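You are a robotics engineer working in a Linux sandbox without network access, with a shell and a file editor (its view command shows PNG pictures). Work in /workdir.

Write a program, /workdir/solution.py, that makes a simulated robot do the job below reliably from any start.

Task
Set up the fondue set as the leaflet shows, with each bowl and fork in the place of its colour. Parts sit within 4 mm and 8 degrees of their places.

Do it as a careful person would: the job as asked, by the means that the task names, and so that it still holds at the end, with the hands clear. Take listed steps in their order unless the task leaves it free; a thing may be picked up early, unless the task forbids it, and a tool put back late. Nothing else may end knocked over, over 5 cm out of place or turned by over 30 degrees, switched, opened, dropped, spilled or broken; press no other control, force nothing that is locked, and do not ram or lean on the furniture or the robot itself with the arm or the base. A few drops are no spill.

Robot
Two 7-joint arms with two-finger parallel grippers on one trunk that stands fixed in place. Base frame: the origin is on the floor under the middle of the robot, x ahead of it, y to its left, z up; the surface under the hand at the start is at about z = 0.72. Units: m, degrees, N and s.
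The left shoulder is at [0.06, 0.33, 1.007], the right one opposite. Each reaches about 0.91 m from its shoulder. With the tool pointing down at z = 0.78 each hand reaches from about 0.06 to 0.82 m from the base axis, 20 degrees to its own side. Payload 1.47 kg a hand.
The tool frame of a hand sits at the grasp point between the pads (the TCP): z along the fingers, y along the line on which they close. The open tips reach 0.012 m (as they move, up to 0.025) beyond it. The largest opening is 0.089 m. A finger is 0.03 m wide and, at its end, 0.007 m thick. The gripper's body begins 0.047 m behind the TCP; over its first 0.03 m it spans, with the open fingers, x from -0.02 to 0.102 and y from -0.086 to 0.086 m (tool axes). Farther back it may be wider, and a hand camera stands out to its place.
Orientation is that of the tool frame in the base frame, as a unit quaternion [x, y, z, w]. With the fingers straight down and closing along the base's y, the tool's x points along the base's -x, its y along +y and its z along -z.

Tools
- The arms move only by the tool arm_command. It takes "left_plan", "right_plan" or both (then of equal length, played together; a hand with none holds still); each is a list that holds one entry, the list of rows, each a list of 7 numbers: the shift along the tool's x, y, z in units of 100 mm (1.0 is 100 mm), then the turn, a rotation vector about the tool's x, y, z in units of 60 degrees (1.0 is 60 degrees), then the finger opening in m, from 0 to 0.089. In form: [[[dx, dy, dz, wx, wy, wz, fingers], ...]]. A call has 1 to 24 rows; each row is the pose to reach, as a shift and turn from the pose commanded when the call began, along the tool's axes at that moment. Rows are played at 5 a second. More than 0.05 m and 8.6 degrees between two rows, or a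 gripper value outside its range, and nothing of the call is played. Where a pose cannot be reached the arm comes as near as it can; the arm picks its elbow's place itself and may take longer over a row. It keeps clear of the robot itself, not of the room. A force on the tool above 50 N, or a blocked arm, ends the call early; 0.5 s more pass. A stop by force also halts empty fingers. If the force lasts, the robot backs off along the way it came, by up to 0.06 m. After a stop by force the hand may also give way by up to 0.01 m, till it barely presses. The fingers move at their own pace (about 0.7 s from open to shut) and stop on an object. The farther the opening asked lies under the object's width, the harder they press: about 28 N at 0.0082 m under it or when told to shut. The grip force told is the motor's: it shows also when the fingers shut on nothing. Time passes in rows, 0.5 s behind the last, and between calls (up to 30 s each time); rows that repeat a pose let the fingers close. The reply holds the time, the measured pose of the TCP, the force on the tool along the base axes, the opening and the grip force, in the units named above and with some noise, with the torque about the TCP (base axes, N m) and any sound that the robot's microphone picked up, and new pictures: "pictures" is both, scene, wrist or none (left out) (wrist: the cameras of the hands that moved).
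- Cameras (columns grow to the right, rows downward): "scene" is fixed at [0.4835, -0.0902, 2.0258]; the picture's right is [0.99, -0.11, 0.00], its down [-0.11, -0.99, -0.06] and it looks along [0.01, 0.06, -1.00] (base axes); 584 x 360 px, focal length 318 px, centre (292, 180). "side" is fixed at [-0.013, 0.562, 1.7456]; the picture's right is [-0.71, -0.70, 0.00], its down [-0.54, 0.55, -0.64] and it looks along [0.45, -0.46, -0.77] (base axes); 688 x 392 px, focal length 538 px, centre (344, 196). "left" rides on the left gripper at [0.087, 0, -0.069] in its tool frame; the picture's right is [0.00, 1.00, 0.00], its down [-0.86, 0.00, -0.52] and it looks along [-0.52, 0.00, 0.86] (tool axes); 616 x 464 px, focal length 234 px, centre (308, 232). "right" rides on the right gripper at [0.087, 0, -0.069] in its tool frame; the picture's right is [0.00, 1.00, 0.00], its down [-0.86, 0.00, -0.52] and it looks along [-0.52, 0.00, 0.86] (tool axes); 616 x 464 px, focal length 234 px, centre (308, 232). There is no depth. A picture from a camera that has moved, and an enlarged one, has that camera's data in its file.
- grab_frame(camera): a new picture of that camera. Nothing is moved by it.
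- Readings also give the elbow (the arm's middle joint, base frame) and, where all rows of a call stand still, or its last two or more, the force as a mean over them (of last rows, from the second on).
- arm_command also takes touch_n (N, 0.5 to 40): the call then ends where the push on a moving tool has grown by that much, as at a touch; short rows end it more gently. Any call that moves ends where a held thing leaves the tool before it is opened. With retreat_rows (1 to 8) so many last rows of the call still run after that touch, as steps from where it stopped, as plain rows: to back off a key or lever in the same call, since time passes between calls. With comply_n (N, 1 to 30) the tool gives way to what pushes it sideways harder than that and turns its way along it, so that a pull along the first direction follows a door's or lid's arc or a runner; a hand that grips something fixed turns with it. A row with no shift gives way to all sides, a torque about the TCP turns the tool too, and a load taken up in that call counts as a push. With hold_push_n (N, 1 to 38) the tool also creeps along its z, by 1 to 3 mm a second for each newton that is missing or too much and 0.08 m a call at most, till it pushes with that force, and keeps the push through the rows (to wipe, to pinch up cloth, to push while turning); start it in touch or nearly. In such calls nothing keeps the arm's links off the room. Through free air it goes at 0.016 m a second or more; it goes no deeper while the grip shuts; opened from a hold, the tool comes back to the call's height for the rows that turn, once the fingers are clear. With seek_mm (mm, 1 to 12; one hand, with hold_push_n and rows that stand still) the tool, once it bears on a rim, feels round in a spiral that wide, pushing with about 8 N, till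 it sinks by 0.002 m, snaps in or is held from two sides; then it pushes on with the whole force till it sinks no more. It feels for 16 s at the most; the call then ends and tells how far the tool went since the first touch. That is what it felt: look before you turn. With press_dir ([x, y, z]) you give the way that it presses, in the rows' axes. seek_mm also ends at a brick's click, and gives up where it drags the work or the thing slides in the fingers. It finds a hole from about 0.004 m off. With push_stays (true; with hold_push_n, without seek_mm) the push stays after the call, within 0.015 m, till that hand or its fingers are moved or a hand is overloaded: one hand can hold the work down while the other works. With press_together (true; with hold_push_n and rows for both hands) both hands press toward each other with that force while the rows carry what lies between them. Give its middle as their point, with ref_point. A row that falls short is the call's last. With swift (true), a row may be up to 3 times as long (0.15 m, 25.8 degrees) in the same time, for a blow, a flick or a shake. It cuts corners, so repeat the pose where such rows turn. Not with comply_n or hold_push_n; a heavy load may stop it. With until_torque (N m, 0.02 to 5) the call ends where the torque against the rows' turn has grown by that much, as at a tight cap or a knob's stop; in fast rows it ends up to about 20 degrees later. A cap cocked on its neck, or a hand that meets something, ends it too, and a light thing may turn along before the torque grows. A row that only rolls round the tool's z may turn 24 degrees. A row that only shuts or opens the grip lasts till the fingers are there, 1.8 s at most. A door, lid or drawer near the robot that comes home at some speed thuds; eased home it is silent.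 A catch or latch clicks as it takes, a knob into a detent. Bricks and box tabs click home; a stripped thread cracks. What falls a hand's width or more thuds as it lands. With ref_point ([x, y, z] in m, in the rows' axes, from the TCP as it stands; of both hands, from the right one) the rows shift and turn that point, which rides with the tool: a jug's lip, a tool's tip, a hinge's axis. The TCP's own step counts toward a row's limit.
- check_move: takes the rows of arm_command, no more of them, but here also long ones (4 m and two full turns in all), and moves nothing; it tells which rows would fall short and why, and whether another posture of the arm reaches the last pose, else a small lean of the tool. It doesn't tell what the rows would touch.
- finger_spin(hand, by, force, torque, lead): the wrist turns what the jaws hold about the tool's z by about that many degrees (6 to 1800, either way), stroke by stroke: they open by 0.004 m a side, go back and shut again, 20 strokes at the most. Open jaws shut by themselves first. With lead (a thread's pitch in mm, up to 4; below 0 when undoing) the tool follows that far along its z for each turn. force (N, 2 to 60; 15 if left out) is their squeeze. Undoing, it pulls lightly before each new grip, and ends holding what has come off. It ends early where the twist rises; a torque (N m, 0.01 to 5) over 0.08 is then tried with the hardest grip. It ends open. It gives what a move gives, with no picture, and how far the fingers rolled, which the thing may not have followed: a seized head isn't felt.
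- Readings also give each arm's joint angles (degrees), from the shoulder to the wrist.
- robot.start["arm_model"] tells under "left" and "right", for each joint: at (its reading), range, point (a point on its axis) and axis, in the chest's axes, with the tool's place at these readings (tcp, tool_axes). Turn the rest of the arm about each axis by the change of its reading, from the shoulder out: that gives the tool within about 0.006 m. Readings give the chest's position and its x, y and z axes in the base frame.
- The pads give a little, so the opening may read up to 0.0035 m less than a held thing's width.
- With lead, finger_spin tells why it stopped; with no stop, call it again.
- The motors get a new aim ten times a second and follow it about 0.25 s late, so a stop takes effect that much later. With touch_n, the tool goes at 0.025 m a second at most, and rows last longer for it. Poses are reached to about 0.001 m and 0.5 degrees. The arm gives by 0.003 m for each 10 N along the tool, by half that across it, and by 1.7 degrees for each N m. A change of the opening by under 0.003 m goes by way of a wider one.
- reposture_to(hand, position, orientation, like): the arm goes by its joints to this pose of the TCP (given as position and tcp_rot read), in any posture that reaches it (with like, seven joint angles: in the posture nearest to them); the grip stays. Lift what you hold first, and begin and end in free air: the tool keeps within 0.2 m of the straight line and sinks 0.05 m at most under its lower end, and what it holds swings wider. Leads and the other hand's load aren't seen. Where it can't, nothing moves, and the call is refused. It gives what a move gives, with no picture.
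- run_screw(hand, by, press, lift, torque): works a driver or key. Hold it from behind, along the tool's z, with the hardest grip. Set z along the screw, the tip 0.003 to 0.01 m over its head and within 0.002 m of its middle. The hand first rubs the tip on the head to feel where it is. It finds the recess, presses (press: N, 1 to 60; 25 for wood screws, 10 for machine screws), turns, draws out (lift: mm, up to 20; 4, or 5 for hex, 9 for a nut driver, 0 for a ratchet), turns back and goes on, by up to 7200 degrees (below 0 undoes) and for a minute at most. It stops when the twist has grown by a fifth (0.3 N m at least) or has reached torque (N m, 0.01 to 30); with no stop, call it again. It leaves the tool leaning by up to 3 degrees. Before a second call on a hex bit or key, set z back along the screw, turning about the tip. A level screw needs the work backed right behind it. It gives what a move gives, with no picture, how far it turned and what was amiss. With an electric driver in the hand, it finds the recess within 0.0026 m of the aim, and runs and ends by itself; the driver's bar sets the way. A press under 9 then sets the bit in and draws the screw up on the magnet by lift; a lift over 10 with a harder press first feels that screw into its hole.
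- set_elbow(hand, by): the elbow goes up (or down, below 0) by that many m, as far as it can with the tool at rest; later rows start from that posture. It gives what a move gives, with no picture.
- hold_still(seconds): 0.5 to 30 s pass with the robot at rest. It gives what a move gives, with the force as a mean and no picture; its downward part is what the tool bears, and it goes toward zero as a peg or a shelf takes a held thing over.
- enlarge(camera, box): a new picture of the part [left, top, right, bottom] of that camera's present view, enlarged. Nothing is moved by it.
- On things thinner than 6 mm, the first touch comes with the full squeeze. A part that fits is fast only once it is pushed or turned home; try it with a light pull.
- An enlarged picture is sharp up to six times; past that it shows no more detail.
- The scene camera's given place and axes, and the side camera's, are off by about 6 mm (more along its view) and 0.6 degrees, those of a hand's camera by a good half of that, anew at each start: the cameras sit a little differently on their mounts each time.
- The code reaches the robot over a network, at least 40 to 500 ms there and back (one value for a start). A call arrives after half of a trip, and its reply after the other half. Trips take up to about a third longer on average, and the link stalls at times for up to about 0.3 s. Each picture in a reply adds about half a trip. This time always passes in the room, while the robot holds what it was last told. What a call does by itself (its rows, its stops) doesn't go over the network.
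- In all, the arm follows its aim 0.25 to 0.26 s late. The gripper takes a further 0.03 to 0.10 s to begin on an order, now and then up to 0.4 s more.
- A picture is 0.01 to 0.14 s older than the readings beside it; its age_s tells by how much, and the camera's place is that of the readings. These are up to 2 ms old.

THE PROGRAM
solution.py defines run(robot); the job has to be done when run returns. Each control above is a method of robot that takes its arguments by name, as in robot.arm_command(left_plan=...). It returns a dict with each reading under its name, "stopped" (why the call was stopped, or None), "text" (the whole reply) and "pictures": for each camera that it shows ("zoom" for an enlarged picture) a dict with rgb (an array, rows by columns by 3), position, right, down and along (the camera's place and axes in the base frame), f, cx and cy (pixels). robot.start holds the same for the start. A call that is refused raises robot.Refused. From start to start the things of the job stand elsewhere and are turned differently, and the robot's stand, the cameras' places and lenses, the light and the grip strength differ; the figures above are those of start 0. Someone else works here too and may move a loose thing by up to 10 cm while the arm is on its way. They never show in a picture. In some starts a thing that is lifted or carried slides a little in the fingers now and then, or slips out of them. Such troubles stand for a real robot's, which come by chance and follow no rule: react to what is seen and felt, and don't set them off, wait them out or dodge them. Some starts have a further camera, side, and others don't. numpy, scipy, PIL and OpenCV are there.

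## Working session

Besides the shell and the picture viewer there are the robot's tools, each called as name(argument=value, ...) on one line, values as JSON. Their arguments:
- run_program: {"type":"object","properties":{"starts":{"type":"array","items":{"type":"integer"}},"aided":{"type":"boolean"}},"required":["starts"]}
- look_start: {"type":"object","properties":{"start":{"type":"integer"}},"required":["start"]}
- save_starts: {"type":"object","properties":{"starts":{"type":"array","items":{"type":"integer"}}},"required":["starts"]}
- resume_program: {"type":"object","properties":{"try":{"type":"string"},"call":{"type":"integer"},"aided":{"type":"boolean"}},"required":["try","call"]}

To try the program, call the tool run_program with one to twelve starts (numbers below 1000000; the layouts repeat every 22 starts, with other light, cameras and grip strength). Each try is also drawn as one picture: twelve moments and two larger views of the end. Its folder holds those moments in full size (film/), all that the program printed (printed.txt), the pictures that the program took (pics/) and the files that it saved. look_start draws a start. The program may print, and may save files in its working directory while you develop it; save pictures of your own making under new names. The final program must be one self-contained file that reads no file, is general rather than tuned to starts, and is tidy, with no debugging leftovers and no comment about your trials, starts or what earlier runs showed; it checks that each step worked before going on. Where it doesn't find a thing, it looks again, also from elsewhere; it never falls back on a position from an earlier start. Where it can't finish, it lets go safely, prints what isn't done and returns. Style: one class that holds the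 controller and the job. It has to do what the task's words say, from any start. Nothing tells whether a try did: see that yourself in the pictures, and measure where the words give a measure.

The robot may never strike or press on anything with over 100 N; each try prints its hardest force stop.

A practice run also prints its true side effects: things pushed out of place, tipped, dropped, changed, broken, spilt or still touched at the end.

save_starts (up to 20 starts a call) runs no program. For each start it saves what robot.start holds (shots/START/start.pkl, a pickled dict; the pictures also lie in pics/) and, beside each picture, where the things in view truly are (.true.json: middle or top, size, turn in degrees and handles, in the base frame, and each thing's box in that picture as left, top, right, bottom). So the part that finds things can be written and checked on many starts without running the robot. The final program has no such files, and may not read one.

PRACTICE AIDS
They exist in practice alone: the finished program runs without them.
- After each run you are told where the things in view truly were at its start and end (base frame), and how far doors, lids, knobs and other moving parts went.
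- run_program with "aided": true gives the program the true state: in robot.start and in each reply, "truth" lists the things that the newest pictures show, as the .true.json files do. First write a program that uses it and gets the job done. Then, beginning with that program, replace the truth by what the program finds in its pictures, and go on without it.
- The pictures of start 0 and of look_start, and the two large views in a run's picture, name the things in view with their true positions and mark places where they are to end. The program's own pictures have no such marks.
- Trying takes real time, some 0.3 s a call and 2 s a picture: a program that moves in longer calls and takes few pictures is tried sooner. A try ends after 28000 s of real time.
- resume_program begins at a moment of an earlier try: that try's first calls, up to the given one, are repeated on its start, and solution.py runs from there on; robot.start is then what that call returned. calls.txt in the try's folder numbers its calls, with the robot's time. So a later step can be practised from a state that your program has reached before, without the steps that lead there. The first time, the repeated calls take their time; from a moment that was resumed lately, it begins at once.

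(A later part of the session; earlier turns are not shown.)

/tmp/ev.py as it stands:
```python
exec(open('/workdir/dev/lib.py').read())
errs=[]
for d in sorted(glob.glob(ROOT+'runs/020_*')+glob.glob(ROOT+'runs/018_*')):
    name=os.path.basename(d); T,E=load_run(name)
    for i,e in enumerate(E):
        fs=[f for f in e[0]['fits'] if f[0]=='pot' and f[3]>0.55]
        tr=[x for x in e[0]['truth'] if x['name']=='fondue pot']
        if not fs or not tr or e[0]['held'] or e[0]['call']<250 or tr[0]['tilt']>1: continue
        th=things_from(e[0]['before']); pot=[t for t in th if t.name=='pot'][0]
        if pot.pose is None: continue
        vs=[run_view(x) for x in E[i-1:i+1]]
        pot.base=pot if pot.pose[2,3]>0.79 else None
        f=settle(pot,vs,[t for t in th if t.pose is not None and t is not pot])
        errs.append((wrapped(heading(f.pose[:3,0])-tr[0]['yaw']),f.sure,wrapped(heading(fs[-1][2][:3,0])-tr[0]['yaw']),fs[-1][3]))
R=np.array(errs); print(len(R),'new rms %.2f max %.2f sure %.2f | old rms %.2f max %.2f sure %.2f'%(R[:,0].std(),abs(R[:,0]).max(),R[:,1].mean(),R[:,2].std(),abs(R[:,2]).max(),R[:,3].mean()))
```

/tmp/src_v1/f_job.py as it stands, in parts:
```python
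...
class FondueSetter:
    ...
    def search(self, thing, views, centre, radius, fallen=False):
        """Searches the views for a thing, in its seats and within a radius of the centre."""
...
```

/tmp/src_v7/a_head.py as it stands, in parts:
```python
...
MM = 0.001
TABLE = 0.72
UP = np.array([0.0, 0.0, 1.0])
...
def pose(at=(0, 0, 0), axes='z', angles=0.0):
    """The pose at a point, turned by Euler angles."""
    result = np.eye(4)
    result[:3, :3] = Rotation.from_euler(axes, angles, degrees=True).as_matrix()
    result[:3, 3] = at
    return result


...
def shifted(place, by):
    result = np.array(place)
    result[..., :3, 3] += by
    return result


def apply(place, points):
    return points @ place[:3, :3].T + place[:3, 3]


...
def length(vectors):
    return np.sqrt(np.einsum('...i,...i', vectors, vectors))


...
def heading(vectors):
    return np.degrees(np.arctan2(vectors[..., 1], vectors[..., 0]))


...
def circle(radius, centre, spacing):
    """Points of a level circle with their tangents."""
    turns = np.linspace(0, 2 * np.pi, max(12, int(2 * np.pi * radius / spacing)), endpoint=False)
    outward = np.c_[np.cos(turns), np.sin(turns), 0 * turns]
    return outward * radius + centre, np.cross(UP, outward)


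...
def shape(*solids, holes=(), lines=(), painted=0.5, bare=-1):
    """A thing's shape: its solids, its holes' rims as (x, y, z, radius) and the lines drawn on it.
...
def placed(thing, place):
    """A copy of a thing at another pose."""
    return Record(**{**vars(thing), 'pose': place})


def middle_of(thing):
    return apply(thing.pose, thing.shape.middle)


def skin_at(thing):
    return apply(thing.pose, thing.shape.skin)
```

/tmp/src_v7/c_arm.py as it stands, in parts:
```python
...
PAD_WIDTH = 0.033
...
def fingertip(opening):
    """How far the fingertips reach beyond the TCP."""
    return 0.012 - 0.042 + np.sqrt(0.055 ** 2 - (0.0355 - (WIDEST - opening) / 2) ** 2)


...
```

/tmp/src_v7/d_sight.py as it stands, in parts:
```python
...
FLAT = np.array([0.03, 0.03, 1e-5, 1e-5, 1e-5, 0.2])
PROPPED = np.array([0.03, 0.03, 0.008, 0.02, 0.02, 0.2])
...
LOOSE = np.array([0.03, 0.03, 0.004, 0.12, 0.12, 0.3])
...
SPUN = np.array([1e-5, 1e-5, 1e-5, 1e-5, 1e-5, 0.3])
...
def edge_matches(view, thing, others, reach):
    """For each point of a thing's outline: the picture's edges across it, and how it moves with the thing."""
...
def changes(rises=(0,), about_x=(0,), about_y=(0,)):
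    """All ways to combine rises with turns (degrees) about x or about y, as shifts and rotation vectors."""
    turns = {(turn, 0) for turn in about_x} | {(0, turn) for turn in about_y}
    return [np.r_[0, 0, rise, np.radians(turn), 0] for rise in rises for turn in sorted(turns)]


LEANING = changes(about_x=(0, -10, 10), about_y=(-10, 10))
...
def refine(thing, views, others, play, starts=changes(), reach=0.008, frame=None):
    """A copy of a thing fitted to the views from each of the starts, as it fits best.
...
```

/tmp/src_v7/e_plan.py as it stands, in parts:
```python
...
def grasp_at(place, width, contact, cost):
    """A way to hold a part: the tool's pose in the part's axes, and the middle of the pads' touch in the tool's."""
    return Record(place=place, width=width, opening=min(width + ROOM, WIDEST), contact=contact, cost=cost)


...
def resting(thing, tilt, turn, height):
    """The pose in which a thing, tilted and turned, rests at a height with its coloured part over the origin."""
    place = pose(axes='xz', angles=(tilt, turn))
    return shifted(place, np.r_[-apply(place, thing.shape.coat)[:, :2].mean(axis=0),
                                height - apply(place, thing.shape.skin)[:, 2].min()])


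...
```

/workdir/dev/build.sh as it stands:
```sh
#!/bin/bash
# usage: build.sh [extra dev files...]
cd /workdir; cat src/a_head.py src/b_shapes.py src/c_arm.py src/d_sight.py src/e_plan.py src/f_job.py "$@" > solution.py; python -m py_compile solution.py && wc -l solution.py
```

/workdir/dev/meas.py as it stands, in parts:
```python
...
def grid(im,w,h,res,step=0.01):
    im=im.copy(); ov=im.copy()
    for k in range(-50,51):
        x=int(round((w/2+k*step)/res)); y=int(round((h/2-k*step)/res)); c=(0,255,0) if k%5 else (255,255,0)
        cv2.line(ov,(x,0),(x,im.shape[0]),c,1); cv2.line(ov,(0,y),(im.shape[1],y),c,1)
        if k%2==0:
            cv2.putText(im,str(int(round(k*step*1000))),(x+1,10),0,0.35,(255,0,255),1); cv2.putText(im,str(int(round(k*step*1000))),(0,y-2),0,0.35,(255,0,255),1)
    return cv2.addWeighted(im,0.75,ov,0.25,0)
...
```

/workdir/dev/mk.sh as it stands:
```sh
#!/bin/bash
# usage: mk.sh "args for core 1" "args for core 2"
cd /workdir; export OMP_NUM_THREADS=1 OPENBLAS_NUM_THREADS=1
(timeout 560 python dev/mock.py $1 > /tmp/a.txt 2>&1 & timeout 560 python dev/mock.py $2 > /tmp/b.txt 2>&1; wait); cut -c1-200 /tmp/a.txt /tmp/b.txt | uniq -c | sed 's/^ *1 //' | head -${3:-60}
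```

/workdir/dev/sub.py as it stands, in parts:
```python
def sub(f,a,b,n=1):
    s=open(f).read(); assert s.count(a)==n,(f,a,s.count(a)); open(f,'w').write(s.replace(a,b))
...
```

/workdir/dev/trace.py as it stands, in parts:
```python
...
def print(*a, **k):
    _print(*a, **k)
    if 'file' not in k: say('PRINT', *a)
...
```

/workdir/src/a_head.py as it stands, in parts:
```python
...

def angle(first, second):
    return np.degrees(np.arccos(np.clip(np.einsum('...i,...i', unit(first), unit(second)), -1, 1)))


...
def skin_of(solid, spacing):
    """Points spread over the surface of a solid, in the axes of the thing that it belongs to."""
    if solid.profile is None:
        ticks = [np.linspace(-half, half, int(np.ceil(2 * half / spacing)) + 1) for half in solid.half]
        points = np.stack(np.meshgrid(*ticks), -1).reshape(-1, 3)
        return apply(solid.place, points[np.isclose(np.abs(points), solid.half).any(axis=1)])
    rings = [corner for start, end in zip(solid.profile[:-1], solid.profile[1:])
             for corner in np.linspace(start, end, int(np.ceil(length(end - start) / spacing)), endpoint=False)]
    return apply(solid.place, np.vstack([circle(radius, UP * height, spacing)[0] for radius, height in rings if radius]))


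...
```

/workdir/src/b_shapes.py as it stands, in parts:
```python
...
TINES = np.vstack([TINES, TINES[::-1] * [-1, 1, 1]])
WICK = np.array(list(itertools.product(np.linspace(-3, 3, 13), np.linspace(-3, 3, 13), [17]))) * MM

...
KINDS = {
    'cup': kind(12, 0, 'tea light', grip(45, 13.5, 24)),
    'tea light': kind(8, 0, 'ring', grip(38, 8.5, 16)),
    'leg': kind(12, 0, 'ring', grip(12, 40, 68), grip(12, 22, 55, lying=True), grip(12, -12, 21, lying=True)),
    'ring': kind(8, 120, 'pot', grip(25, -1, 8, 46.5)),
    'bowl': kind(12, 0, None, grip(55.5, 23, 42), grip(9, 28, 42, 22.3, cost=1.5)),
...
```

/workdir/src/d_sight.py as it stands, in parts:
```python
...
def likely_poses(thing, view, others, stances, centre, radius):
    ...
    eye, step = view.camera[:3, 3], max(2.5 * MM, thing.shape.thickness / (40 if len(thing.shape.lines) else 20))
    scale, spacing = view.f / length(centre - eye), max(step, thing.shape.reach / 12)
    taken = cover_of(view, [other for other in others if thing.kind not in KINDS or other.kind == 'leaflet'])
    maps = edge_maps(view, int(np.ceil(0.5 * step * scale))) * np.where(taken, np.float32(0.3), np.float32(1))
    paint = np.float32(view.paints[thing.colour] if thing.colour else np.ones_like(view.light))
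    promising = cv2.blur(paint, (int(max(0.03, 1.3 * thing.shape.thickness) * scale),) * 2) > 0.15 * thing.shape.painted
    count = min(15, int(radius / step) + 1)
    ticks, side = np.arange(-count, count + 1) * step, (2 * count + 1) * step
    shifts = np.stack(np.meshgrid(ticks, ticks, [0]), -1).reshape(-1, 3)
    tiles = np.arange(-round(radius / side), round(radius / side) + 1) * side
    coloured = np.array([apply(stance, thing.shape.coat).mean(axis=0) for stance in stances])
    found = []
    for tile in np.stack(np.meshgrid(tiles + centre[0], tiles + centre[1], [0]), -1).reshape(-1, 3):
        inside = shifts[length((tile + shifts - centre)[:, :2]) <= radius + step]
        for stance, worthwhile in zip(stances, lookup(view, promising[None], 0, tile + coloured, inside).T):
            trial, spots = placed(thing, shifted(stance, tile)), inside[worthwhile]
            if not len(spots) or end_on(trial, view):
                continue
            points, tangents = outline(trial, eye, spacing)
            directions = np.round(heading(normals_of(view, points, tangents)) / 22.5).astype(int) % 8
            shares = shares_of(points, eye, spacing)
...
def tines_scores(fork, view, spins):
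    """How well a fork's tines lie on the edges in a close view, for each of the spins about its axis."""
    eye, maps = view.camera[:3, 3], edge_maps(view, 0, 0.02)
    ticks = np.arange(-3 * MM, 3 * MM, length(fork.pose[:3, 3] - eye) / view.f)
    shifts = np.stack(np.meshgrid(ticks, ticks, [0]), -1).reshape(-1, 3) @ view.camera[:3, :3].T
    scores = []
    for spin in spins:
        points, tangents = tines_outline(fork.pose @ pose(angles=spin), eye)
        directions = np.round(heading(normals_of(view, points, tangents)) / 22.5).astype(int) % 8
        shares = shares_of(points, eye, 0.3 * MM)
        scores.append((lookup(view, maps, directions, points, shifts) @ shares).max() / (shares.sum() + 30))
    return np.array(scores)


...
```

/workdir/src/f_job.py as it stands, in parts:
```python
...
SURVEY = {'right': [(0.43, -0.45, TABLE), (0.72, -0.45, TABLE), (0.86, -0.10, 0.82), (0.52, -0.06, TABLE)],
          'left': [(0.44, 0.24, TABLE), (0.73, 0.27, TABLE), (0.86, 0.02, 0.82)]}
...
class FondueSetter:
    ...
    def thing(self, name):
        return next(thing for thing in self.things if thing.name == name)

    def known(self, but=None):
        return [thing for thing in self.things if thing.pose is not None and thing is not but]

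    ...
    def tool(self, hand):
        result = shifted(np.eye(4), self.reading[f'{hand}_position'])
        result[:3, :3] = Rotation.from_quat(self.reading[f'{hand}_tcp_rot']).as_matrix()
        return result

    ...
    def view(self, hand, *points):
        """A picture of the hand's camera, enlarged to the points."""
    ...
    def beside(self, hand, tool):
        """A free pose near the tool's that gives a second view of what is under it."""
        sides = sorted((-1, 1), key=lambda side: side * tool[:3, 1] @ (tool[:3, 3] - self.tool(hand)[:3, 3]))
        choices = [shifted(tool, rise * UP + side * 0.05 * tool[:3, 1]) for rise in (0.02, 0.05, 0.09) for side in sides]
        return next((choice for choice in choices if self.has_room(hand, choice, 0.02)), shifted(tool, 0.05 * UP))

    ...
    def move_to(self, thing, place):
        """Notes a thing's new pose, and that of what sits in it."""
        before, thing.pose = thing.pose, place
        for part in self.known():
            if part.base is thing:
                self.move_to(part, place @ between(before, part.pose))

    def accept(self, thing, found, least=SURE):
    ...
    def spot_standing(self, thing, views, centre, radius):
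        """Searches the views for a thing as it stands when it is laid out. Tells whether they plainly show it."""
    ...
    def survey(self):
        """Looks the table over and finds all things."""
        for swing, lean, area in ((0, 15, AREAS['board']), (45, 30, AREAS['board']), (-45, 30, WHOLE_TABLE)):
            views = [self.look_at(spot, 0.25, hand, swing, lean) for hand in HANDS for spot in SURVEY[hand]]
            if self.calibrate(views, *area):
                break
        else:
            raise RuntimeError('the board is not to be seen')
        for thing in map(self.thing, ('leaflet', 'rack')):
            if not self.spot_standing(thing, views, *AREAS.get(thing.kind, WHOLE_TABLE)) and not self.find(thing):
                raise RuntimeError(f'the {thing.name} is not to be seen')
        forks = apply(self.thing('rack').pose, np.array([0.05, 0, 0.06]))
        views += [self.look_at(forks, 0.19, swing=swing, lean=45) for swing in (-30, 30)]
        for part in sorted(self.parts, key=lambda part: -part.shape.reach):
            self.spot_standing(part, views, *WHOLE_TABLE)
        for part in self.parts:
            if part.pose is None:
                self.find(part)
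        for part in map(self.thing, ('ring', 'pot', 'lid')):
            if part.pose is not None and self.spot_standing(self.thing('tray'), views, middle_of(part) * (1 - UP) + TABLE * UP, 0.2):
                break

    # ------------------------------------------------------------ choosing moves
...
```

```bash
cd /workdir && cat > /tmp/bias.py <<'EOF'
import glob,re,collections,numpy as np
D=collections.defaultdict(list)
for f in glob.glob('/workdir/runs/020_*/log.txt')+glob.glob('/workdir/runs/018_*/log.txt'):
    phase='survey'
    for l in open(f):
        if 'PLAN' in l: phase='pre'
        if re.search(r' [rl] n3  at .* w (\d+)',l) and phase=='pre' : pass
        if 'set_in True' in l: phase='post'
        m=re.search(r'accept (.*) OK ([\d.]+) moved .* tilt ([\d.]+) yaw .* \| err \[(.*)\] true tilt (\d+)',l)
        if m and int(m[5])<3:
            k=m[1].split()[-1]; D[k,phase].append([float(x) for x in m[4].split()]+[float(m[2]),float(m[3])])
            if phase=='pre' and k not in('board','rack'): phase='held'
for k in sorted(D):
    R=np.array(D[k]); print(f'{k[0]:6s} {k[1]:6s} n={len(R):3d} med',np.median(R,axis=0).round(2),'mad',(1.48*np.median(abs(R-np.median(R,axis=0)),axis=0))[:3].round(1))
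EOF
python /tmp/bias.py
```

```text
board  held   n=344 med [ 0.   -0.2   0.    0.71  0.  ] mad [0.6 0.4 0. ]
board  post   n= 35 med [-0.2  -0.2   0.    0.81  0.  ] mad [0.4 0.4 0. ]
board  pre    n= 27 med [ 0.   -0.4   0.    0.71  0.  ] mad [0.6 0.4 0. ]
board  survey n= 26 med [ 0.4  -0.1   0.    0.62  0.  ] mad [2.7 2.1 0. ]
bowl   held   n= 89 med [ 0.1   0.1  -0.1   0.76  0.5 ] mad [0.6 0.7 0.7]
bowl   post   n=201 med [ 0.   -0.1   0.2   0.85  0.  ] mad [0.4 0.6 0.1]
bowl   pre    n= 98 med [0.   0.   0.   0.79 0.2 ] mad [0.4 0.4 0.1]
bowl   survey n= 91 med [ 0.   -0.1  -0.3   0.73  0.5 ] mad [0.4 0.6 0.3]
cup    held   n= 22 med [0.   0.05 0.35 0.74 0.45] mad [0.5 0.4 0.5]
cup    post   n= 23 med [-0.1   0.1   0.2   0.85  0.1 ] mad [0.4 0.4 0.1]
cup    pre    n= 26 med [-0.1  -0.1   0.2   0.74  0.1 ] mad [0.4 0.4 0.3]
cup    survey n= 22 med [ 0.9  -0.25 -0.8   0.66  6.  ] mad [1.8 1.1 3.6]
fork   held   n= 63 med [-0.2   0.    0.2   0.55  0.3 ] mad [0.4 0.6 0.4]
fork   post   n=131 med [ 0.   -0.1   0.7   0.79  0.1 ] mad [0.4 0.4 0.4]
fork   pre    n= 63 med [-0.1   0.    0.4   0.77  0.  ] mad [0.4 0.6 0.4]
fork   survey n= 72 med [-0.1  0.   0.3  0.8  0.1] mad [0.3 0.4 0.3]
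leg    held   n= 67 med [-0.1  -0.1   0.3   0.71  0.3 ] mad [0.4 0.4 0.4]
leg    post   n= 66 med [-0.05  0.    0.6   0.8   0.  ] mad [0.5 0.4 0.4]
leg    pre    n= 66 med [0.   0.05 0.55 0.82 0.  ] mad [0.3 0.5 0.5]
leg    survey n= 72 med [-0.1   0.05  0.75  0.8   0.  ] mad [0.3 0.4 0.2]
lid    held   n=  2 med [-0.4   0.2  -1.6   0.79  0.4 ] mad [0.9 0.1 0.1]
lid    post   n= 42 med [-0.05 -0.2  -1.5   0.75  0.2 ] mad [0.5 0.6 0.4]
lid    pre    n= 22 med [-0.2   0.05 -1.55  0.78  0.3 ] mad [0.4 0.5 0.5]
lid    survey n=  4 med [-0.05 -0.15 -0.6   0.72  1.3 ] mad [0.5 0.2 0.4]
light  held   n= 24 med [0.3  0.1  0.95 0.78 0.95] mad [0.4 0.7 1.1]
light  post   n= 22 med [ 0.2  -0.25  1.1   0.89  2.5 ] mad [0.5 0.7 0.7]
light  pre    n= 35 med [0.1  0.   0.4  0.79 0.1 ] mad [0.4 0.6 0.6]
light  survey n= 23 med [ 0.4  -0.2  -0.1   0.79  3.2 ] mad [0.6 0.7 0.9]
pot    held   n= 20 med [-0.2  -0.3   1.45  0.74  0.65] mad [1.2 1.  0.6]
pot    post   n= 22 med [ 0.1  -0.4   1.    0.74  0.1 ] mad [0.7 0.7 0.1]
pot    pre    n= 21 med [-0.1  -0.4   0.9   0.74  0.1 ] mad [0.3 1.2 0.7]
pot    survey n= 21 med [-0.1   0.2  -0.4   0.72  0.6 ] mad [0.4 0.6 0.6]
ring   held   n= 21 med [-0.2  -0.3  -0.3   0.79  0.3 ] mad [0.7 0.3 0.3]
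ring   post   n= 35 med [ 0.  -0.2  0.   0.8  0.1] mad [0.4 0.4 0.3]
ring   pre    n= 23 med [ 0.   -0.1   0.    0.82  0.1 ] mad [0.4 0.4 0.1]
ring   survey n= 24 med [ 0.25 -0.2  -0.2   0.82  0.4 ] mad [0.4 0.4 0.2]
```

```bash
cd /workdir && grep -n "0.0446" src/b_shapes.py | cut -c1-160; cat dev/sub.py; cat dev/stress.py
```

```text
50:                 turned([(0, 55), (9, 55), (9, 88), (10.5, 114), (8, 118), (0, 118)], pose((0, 0, 0.0446), 'x', 90)),
def sub(f,a,b,n=1):
    s=open(f).read(); assert s.count(a)==n,(f,a,s.count(a)); open(f,'w').write(s.replace(a,b))
A,B,C,D,E,F=('/workdir/src/'+n+'.py' for n in ('a_head','b_shapes','c_arm','d_sight','e_plan','f_job'))


# ======== development: lets parts fall on the way, and goes on past parts that fail
_P, _KINDS = 0.6, tuple(KINDS)
_seen = set(); _S = Record(rng=None, tally=[])
_play = FondueSetter.play
def play(J, hand, poses, **o):
    if _S.rng is None: _S.rng = np.random.default_rng(int(abs(J.robot.start['pictures']['scene']['position'][0]) * 1e6))
    if J.load and not o and len(poses) > 6 and id(J.load.part) not in _seen:
        part = J.load.part; _seen.add(id(part))
        if part.kind in _KINDS and _S.rng.random() < _P:
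            k = int(_S.rng.integers(1, len(poses) - 2))
            if k > 4: _play(J, hand, poses[:k - 3])
            way = poses[k - 3 if k > 4 else 0:k + 3]; steps = [between(J.tool(hand), p) for p in way]
            rows = [np.r_[s[:3, 3] / 0.1, turn_of(s) / 60, 0.0 if i < len(way) - 3 else min(WIDEST, J.load.width + 0.03)].tolist() for i, s in enumerate(steps)]
            J.call('arm_command', **{f'{hand}_plan': [rows]}, pictures='none'); part.pose = J.tool(hand) @ np.linalg.inv(J.load.grasp.place)
            say('DROP', part.name, middle_of(part).round(3), f'foot {skin_at(part)[:, 2].min():.3f}'); _S.tally.append([part.name, _state.calls, None])
            J.call('hold_still', seconds=1)
            return _play(J, hand, [J.tool(hand)] * 4)
    return _play(J, hand, poses, **o)
FondueSetter.play = play
_set_up = FondueSetter.set_up
def set_up(J, part):
    needs = [p for p in J.parts if getattr(p, 'skipped', 0) and (p.name == part.carrier or part.kind == 'ring' and p.kind == 'leg')]
    try:
        if needs: raise RuntimeError('skipped')
        r = _set_up(J, part); res = 'ok'
    except RuntimeError as e:
        say('GIVEUP', part.name, e); part.skipped = part.done = True; r = not needs; res = 'FAIL'
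        if J.load:
            with contextlib.suppress(RuntimeError): J.stand_back()
        if not needs and part.pose is None: part.pose = pose((2, 0, 0))
        if part.pose is None: part.pose = pose((2, 0, 0))
    for t in _S.tally:
        if t[2] is None and t[0] == part.name: t[2] = f'{res} in {_state.calls - t[1]}'; say('RESULT', *t)
    return r
FondueSetter.set_up = set_up
_measure = FondueSetter.measure
FondueSetter.measure = lambda J, part, views: None if getattr(part, 'skipped', 0) else _measure(J, part, views)
print = lambda *a, **k: _print(*a, **k) if 'file' in k else say('PRINT', *a)
```

```bash
cd /workdir && for f in src/*.py; do awk -v f=$f 'length>120{print f":"FNR": "$0}' $f; done
```

```text
src/a_head.py:99:     return np.r_[tool[:3, 3], Rotation.from_matrix(tool[:3, :3] * [1, -1, -1]).as_euler('ZYX', degrees=True) * [1, -1, 1]]
src/a_head.py:214:     return apply(solid.place, np.vstack([circle(radius, UP * height, spacing)[0] for radius, height in rings if radius]))
src/a_head.py:225:                   lines=np.reshape(lines, (-1, 2, 3)) * MM, painted=painted, coat=coat[::len(coat) // 150 + 1], skin=skin, middle=middle,
src/c_arm.py:46:     hand = Rotation.from_euler('ZY', np.c_[swing, slope]).as_matrix().transpose(0, 2, 1) @ tools[:, :3, :3] * [-1, -1, 1]
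src/d_sight.py:39:     result[:3, :3] = Rotation.from_matrix(np.transpose([picture[key] for key in ('right', 'down', 'along')])).as_matrix()
src/d_sight.py:142:         matches = {index: match for index, view in enumerate(views) if (match := edge_matches(view, thing, others, width))}
src/d_sight.py:182:     slopes = [length(across * np.float32(np.cos(turn)) + down * np.float32(np.sin(turn))) for turn in np.arange(8) * np.pi / 8]
src/d_sight.py:245:     columns, rows = ((local[..., axis] * scale + np.float32(view.centre[axis] + 0.5)).astype(np.int32) for axis in (0, 1))
src/d_sight.py:327:     """A copy of a part at rest fitted to close views of it. It rests squarely on what is under it unless it clearly leans."""
src/d_sight.py:344:     findings = [refine(placed(detail, found.pose @ pose(angles=spin)), views, others, SPUN, reach=0.006, frame=found.pose)
src/d_sight.py:396:     play, starts = (LOOSE, LEANING) if thing.kind in KINDS else (PROPPED if thing.kind == 'leaflet' else FLAT, changes())
src/e_plan.py:17:     """The ways to hold a kind of part, but for the swing about its axis. A short one that lies is also held end to end."""
src/e_plan.py:21:         pad = np.stack(np.meshgrid(np.linspace(-0.5, 0.5, 34) * PAD_WIDTH, 0, fingertip(option.width) - np.arange(31) * MM),
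src/e_plan.py:33:             grasps.append(grasp_at(pose(span / 2 * UP, 'x', 90 * side) @ pose(-contact), span, contact, 1 + 50 * abs(across)))
src/e_plan.py:161:     for height, pull, drawn in itertools.product(np.arange(0.78, 1.13, 0.025), (0, 0.04, 0.1, -0.06), (0, 0.1, 0.2, -0.1)):
src/e_plan.py:167:     routes.sort(key=lambda route: length(np.diff(route[:, :3], axis=0)).sum() + np.abs(np.diff(route[:, 4])).sum() / 900)
src/e_plan.py:175:                 needs = (end_rooms - 1.5 * MM + 0.2 * length(skins[:, None, ::20] - end_skins[:, ::20]).mean(axis=2)).min(axis=1)
src/e_plan.py:192:         return [resting(thing, 0, turn, TABLE) for turn in (range(-45, 45, 2) if thing.kind == 'leaflet' else range(0, 360, 4))]
src/f_job.py:203:         choices = [shifted(tool, rise * UP + side * 0.05 * tool[:3, 1]) for rise in (0.02, 0.05, 0.09) for side in sides]
src/f_job.py:207:         """A view of the surroundings of a spot from an eye that suits, as near to the swing and lean as the arm allows."""
src/f_job.py:272:                 self.move_to(part, pose(np.r_[middle_of(part)[:2] if part.shape.slender else part.pose[:2, 3], place[2, 3]],
src/f_job.py:337:         looks = [(spot, 0.25, swing, lean) for swing, lean in ((45, 15), (-45, 40)) for spot in sum(SURVEY.values(), [])]
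src/f_job.py:367:         """Finds the board roughly, and looks at it from all sides to correct the mounts of the hand cameras and so the views.
src/f_job.py:404:             if part.pose is not None and self.spot_standing(self.thing('tray'), views, middle_of(part) * (1 - UP) + TABLE * UP, 0.2):
src/f_job.py:496:         if not part.base and not part.shape.slender and skin_at(part)[:, 2].min() < TABLE + 0.002 and part.pose[2, 2] > 0.999:
src/f_job.py:517:         """Measures the seat and the held part in one picture. Unless it is doubtful, the part is likely to have stayed fast."""
```

```bash
cd /workdir && cp -r src /tmp/src_v8 && python - <<'EOF'
exec(open('/workdir/dev/sub.py').read())
sub(A,"""    return np.r_[tool[:3, 3], Rotation.from_matrix(tool[:3, :3] * [1, -1, -1]).as_euler('ZYX', degrees=True) * [1, -1, 1]]
""","""    turn = Rotation.from_matrix(tool[:3, :3] * [1, -1, -1])
    return np.r_[tool[:3, 3], turn.as_euler('ZYX', degrees=True) * [1, -1, 1]]
""")
sub(A,"""    return apply(solid.place, np.vstack([circle(radius, UP * height, spacing)[0] for radius, height in rings if radius]))
""","""    points = np.vstack([circle(radius, UP * height, spacing)[0] for radius, height in rings if radius])
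    return apply(solid.place, points)
""")
sub(A,"""                  lines=np.reshape(lines, (-1, 2, 3)) * MM, painted=painted, coat=coat[::len(coat) // 150 + 1], skin=skin, middle=middle,
                  reach=length(skin - middle).max(), radius=length(skin[:, :2]).max(), thickness=thickness,
                  slender=thickness < 0.02)
""","""                  lines=np.reshape(lines, (-1, 2, 3)) * MM, painted=painted, coat=coat[::len(coat) // 150 + 1],
                  skin=skin, middle=middle, reach=length(skin - middle).max(), radius=length(skin[:, :2]).max(),
                  thickness=thickness, slender=thickness < 0.02)
""")
sub(C,"""    hand = Rotation.from_euler('ZY', np.c_[swing, slope]).as_matrix().transpose(0, 2, 1) @ tools[:, :3, :3] * [-1, -1, 1]
""","""    hand = Rotation.from_euler('ZY', np.c_[swing, slope]).inv().as_matrix() @ tools[:, :3, :3] * [-1, -1, 1]
""")
sub(D,"""    result[:3, :3] = Rotation.from_matrix(np.transpose([picture[key] for key in ('right', 'down', 'along')])).as_matrix()
""","""    result[:3, :3] = Rotation.from_matrix(np.c_[picture['right'], picture['down'], picture['along']]).as_matrix()
""")
sub(D,"""        matches = {index: match for index, view in enumerate(views) if (match := edge_matches(view, thing, others, width))}
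""","""        matches = {index: match for index, view in enumerate(views)
                   if (match := edge_matches(view, thing, others, width))}
""")
sub(D,"""    slopes = [length(across * np.float32(np.cos(turn)) + down * np.float32(np.sin(turn))) for turn in np.arange(8) * np.pi / 8]
""","""    slopes = [length(across * np.cos(turn) + down * np.sin(turn)) for turn in np.float32(np.arange(8) * np.pi / 8)]
""")
sub(D,"""    columns, rows = ((local[..., axis] * scale + np.float32(view.centre[axis] + 0.5)).astype(np.int32) for axis in (0, 1))
""","""    columns, rows = (np.int32(local[..., axis] * scale + np.float32(view.centre[axis] + 0.5)) for axis in (0, 1))
""")
sub(D,'''    """A copy of a part at rest fitted to close views of it. It rests squarely on what is under it unless it clearly leans."""
''','''    """A copy of a part at rest fitted to close views. It rests squarely on its support unless it clearly leans."""
''')
sub(D,"""    findings = [refine(placed(detail, found.pose @ pose(angles=spin)), views, others, SPUN, reach=0.006, frame=found.pose)
                for spin in range(0, KINDS[found.kind].period, 8)]
""","""    trials = [placed(detail, found.pose @ pose(angles=spin)) for spin in range(0, KINDS[found.kind].period, 8)]
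    findings = [refine(trial, views, others, SPUN, reach=0.006, frame=found.pose) for trial in trials]
""")
sub(D,"""    play, starts = (LOOSE, LEANING) if thing.kind in KINDS else (PROPPED if thing.kind == 'leaflet' else FLAT, changes())
""","""    play = LOOSE if thing.kind in KINDS else PROPPED if thing.kind == 'leaflet' else FLAT
    starts = LEANING if thing.kind in KINDS else changes()
""")
sub(E,'''    """The ways to hold a kind of part, but for the swing about its axis. A short one that lies is also held end to end."""
''','''    """The ways to hold a kind of part, but for the swing about its axis. A lying leg is also held end to end."""
''')
sub(E,"""        pad = np.stack(np.meshgrid(np.linspace(-0.5, 0.5, 34) * PAD_WIDTH, 0, fingertip(option.width) - np.arange(31) * MM),
                       -1).reshape(-1, 3)
""","""        pad = grid(np.linspace(-0.5, 0.5, 34) * PAD_WIDTH, 0, fingertip(option.width) - np.arange(31) * MM)
""")
sub(A,"""def angle(first, second):""",'''def grid(xs, ys, zs):
    """All points with these coordinates."""
    return np.stack(np.meshgrid(xs, ys, zs), -1).reshape(-1, 3)


def angle(first, second):''')
sub(A,"""        points = np.stack(np.meshgrid(*ticks), -1).reshape(-1, 3)
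""","""        points = grid(*ticks)
""")
sub(D,"shifts = np.stack(np.meshgrid(ticks, ticks, [0]), -1).reshape(-1, 3)\n","shifts = grid(ticks, ticks, 0)\n")
sub(D,"shifts = np.stack(np.meshgrid(ticks, ticks, [0]), -1).reshape(-1, 3) @","shifts = grid(ticks, ticks, 0) @")
sub(D,"np.stack(np.meshgrid(tiles + centre[0], tiles + centre[1], [0]), -1).reshape(-1, 3)","grid(tiles + centre[0], tiles + centre[1], 0)")
sub(B,"np.array(list(itertools.product(np.linspace(-3, 3, 13), np.linspace(-3, 3, 13), [17]))) * MM","grid(np.linspace(-3, 3, 13), np.linspace(-3, 3, 13), 17) * MM")
sub(E,"""            grasps.append(grasp_at(pose(span / 2 * UP, 'x', 90 * side) @ pose(-contact), span, contact, 1 + 50 * abs(across)))
""","""            place = pose(span / 2 * UP, 'x', 90 * side) @ pose(-contact)
            grasps.append(grasp_at(place, span, contact, 1 + 50 * abs(across)))
""")
sub(E,"""    for height, pull, drawn in itertools.product(np.arange(0.78, 1.13, 0.025), (0, 0.04, 0.1, -0.06), (0, 0.1, 0.2, -0.1)):
""","""    heights = np.arange(0.78, 1.13, 0.025)
    for height, pull, drawn in itertools.product(heights, (0, 0.04, 0.1, -0.06), (0, 0.1, 0.2, -0.1)):
""")
sub(E,"""    routes.sort(key=lambda route: length(np.diff(route[:, :3], axis=0)).sum() + np.abs(np.diff(route[:, 4])).sum() / 900)
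""","""    routes.sort(key=lambda route: sum(length(np.diff(route[:, :3], axis=0)) + np.abs(np.diff(route[:, 4])) / 900))
""")
sub(E,"""                needs = (end_rooms - 1.5 * MM + 0.2 * length(skins[:, None, ::20] - end_skins[:, ::20]).mean(axis=2)).min(axis=1)
""","""                from_ends = length(skins[:, None, ::20] - end_skins[:, ::20]).mean(axis=2)
                needs = (end_rooms - 1.5 * MM + 0.2 * from_ends).min(axis=1)
""")
sub(E,"""        return [resting(thing, 0, turn, TABLE) for turn in (range(-45, 45, 2) if thing.kind == 'leaflet' else range(0, 360, 4))]
""","""        turns = range(-45, 45, 2) if thing.kind == 'leaflet' else range(0, 360, 4)
        return [resting(thing, 0, turn, TABLE) for turn in turns]
""")
sub(F,"""        choices = [shifted(tool, rise * UP + side * 0.05 * tool[:3, 1]) for rise in (0.02, 0.05, 0.09) for side in sides]
""","""        choices = [shifted(tool, rise * UP + side * tool[:3, 1]) for rise in (0.02, 0.05, 0.09) for side in sides]
""")
sub(F,"""        sides = sorted((-1, 1), key=lambda side: side * tool[:3, 1]""","""        sides = sorted((-0.05, 0.05), key=lambda side: side * tool[:3, 1]""")
sub(F,'''"""A view of the surroundings of a spot from an eye that suits, as near to the swing and lean as the arm allows."""''','''"""A view around a spot from an eye that suits, as near to the swing and lean as the arm allows."""''')
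sub(F,"""                self.move_to(part, pose(np.r_[middle_of(part)[:2] if part.shape.slender else part.pose[:2, 3], place[2, 3]],
                                        'z', heading(part.pose[:3, 0])))
""","""                axis = middle_of(part) if part.shape.slender else part.pose[:3, 3]
                self.move_to(part, pose((*axis[:2], place[2, 3]), 'z', heading(part.pose[:3, 0])))
""")
sub(F,"""        looks = [(spot, 0.25, swing, lean) for swing, lean in ((45, 15), (-45, 40)) for spot in sum(SURVEY.values(), [])]
""","""        looks = [(spot, 0.25, *slant) for slant in ((45, 15), (-45, 40)) for spot in sum(SURVEY.values(), [])]
""")
sub(F,'''"""Finds the board roughly, and looks at it from all sides to correct the mounts of the hand cameras and so the views.
''','''"""Finds the board roughly, then looks at it from all sides to correct the cameras' mounts and so the views.
''')
sub(F,"""        for part in map(self.thing, ('ring', 'pot', 'lid')):
            if part.pose is not None and self.spot_standing(self.thing('tray'), views, middle_of(part) * (1 - UP) + TABLE * UP, 0.2):
                break
""","""        for part in self.known():
            if part.kind in ON_TRAY and self.spot_standing(self.thing('tray'), views, (*middle_of(part)[:2], TABLE), 0.2):
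                break
""".replace("            if part.kind in ON_TRAY and self.spot_standing(self.thing('tray'), views, (*middle_of(part)[:2], TABLE), 0.2):\n","            spot = (*middle_of(part)[:2], TABLE)\n            if part.kind in ('ring', 'pot', 'lid') and self.spot_standing(self.thing('tray'), views, spot, 0.2):\n"))
sub(F,"""        if not part.base and not part.shape.slender and skin_at(part)[:, 2].min() < TABLE + 0.002 and part.pose[2, 2] > 0.999:
""","""        if not part.shape.slender and part.pose[2, 3] < TABLE + 0.002 and part.pose[2, 2] > 0.999:
""")
sub(F,'''"""Measures the seat and the held part in one picture. Unless it is doubtful, the part is likely to have stayed fast."""''','''"""Measures the seat and the held part in one picture. Unless doubtful, the part has likely stayed fast."""''')
EOF
for f in src/*.py; do awk -v f=$f 'length>120{print f":"FNR": "$0}' $f; done; python -c "import numpy; print(numpy.__version__)"; dev/mk.sh "19 3" "0 8"; export OMP_NUM_THREADS=1; python /tmp/ev.py
```

```text
2.3.5
start 19
The fondue set is set up.
   243 calls 703s sim 105 pics, cpu 15s, wrong: []
start 3
The fondue set is set up.
   253 calls 746s sim 105 pics, cpu 17s, wrong: []
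start 0
The fondue set is set up.
   262 calls 792s sim 105 pics, cpu 35s, wrong: []
start 8
The fondue set is set up.
   252 calls 748s sim 105 pics, cpu 20s, wrong: []
40 new rms 0.32 max 0.70 sure 0.79 | old rms 1.67 max 3.24 sure 0.74
```

```bash
cd /workdir && dev/build.sh dev/trace.py && rm -rf /tmp/src_v8 && cp -r src /tmp/src_v8
```

```text
1810 solution.py
```

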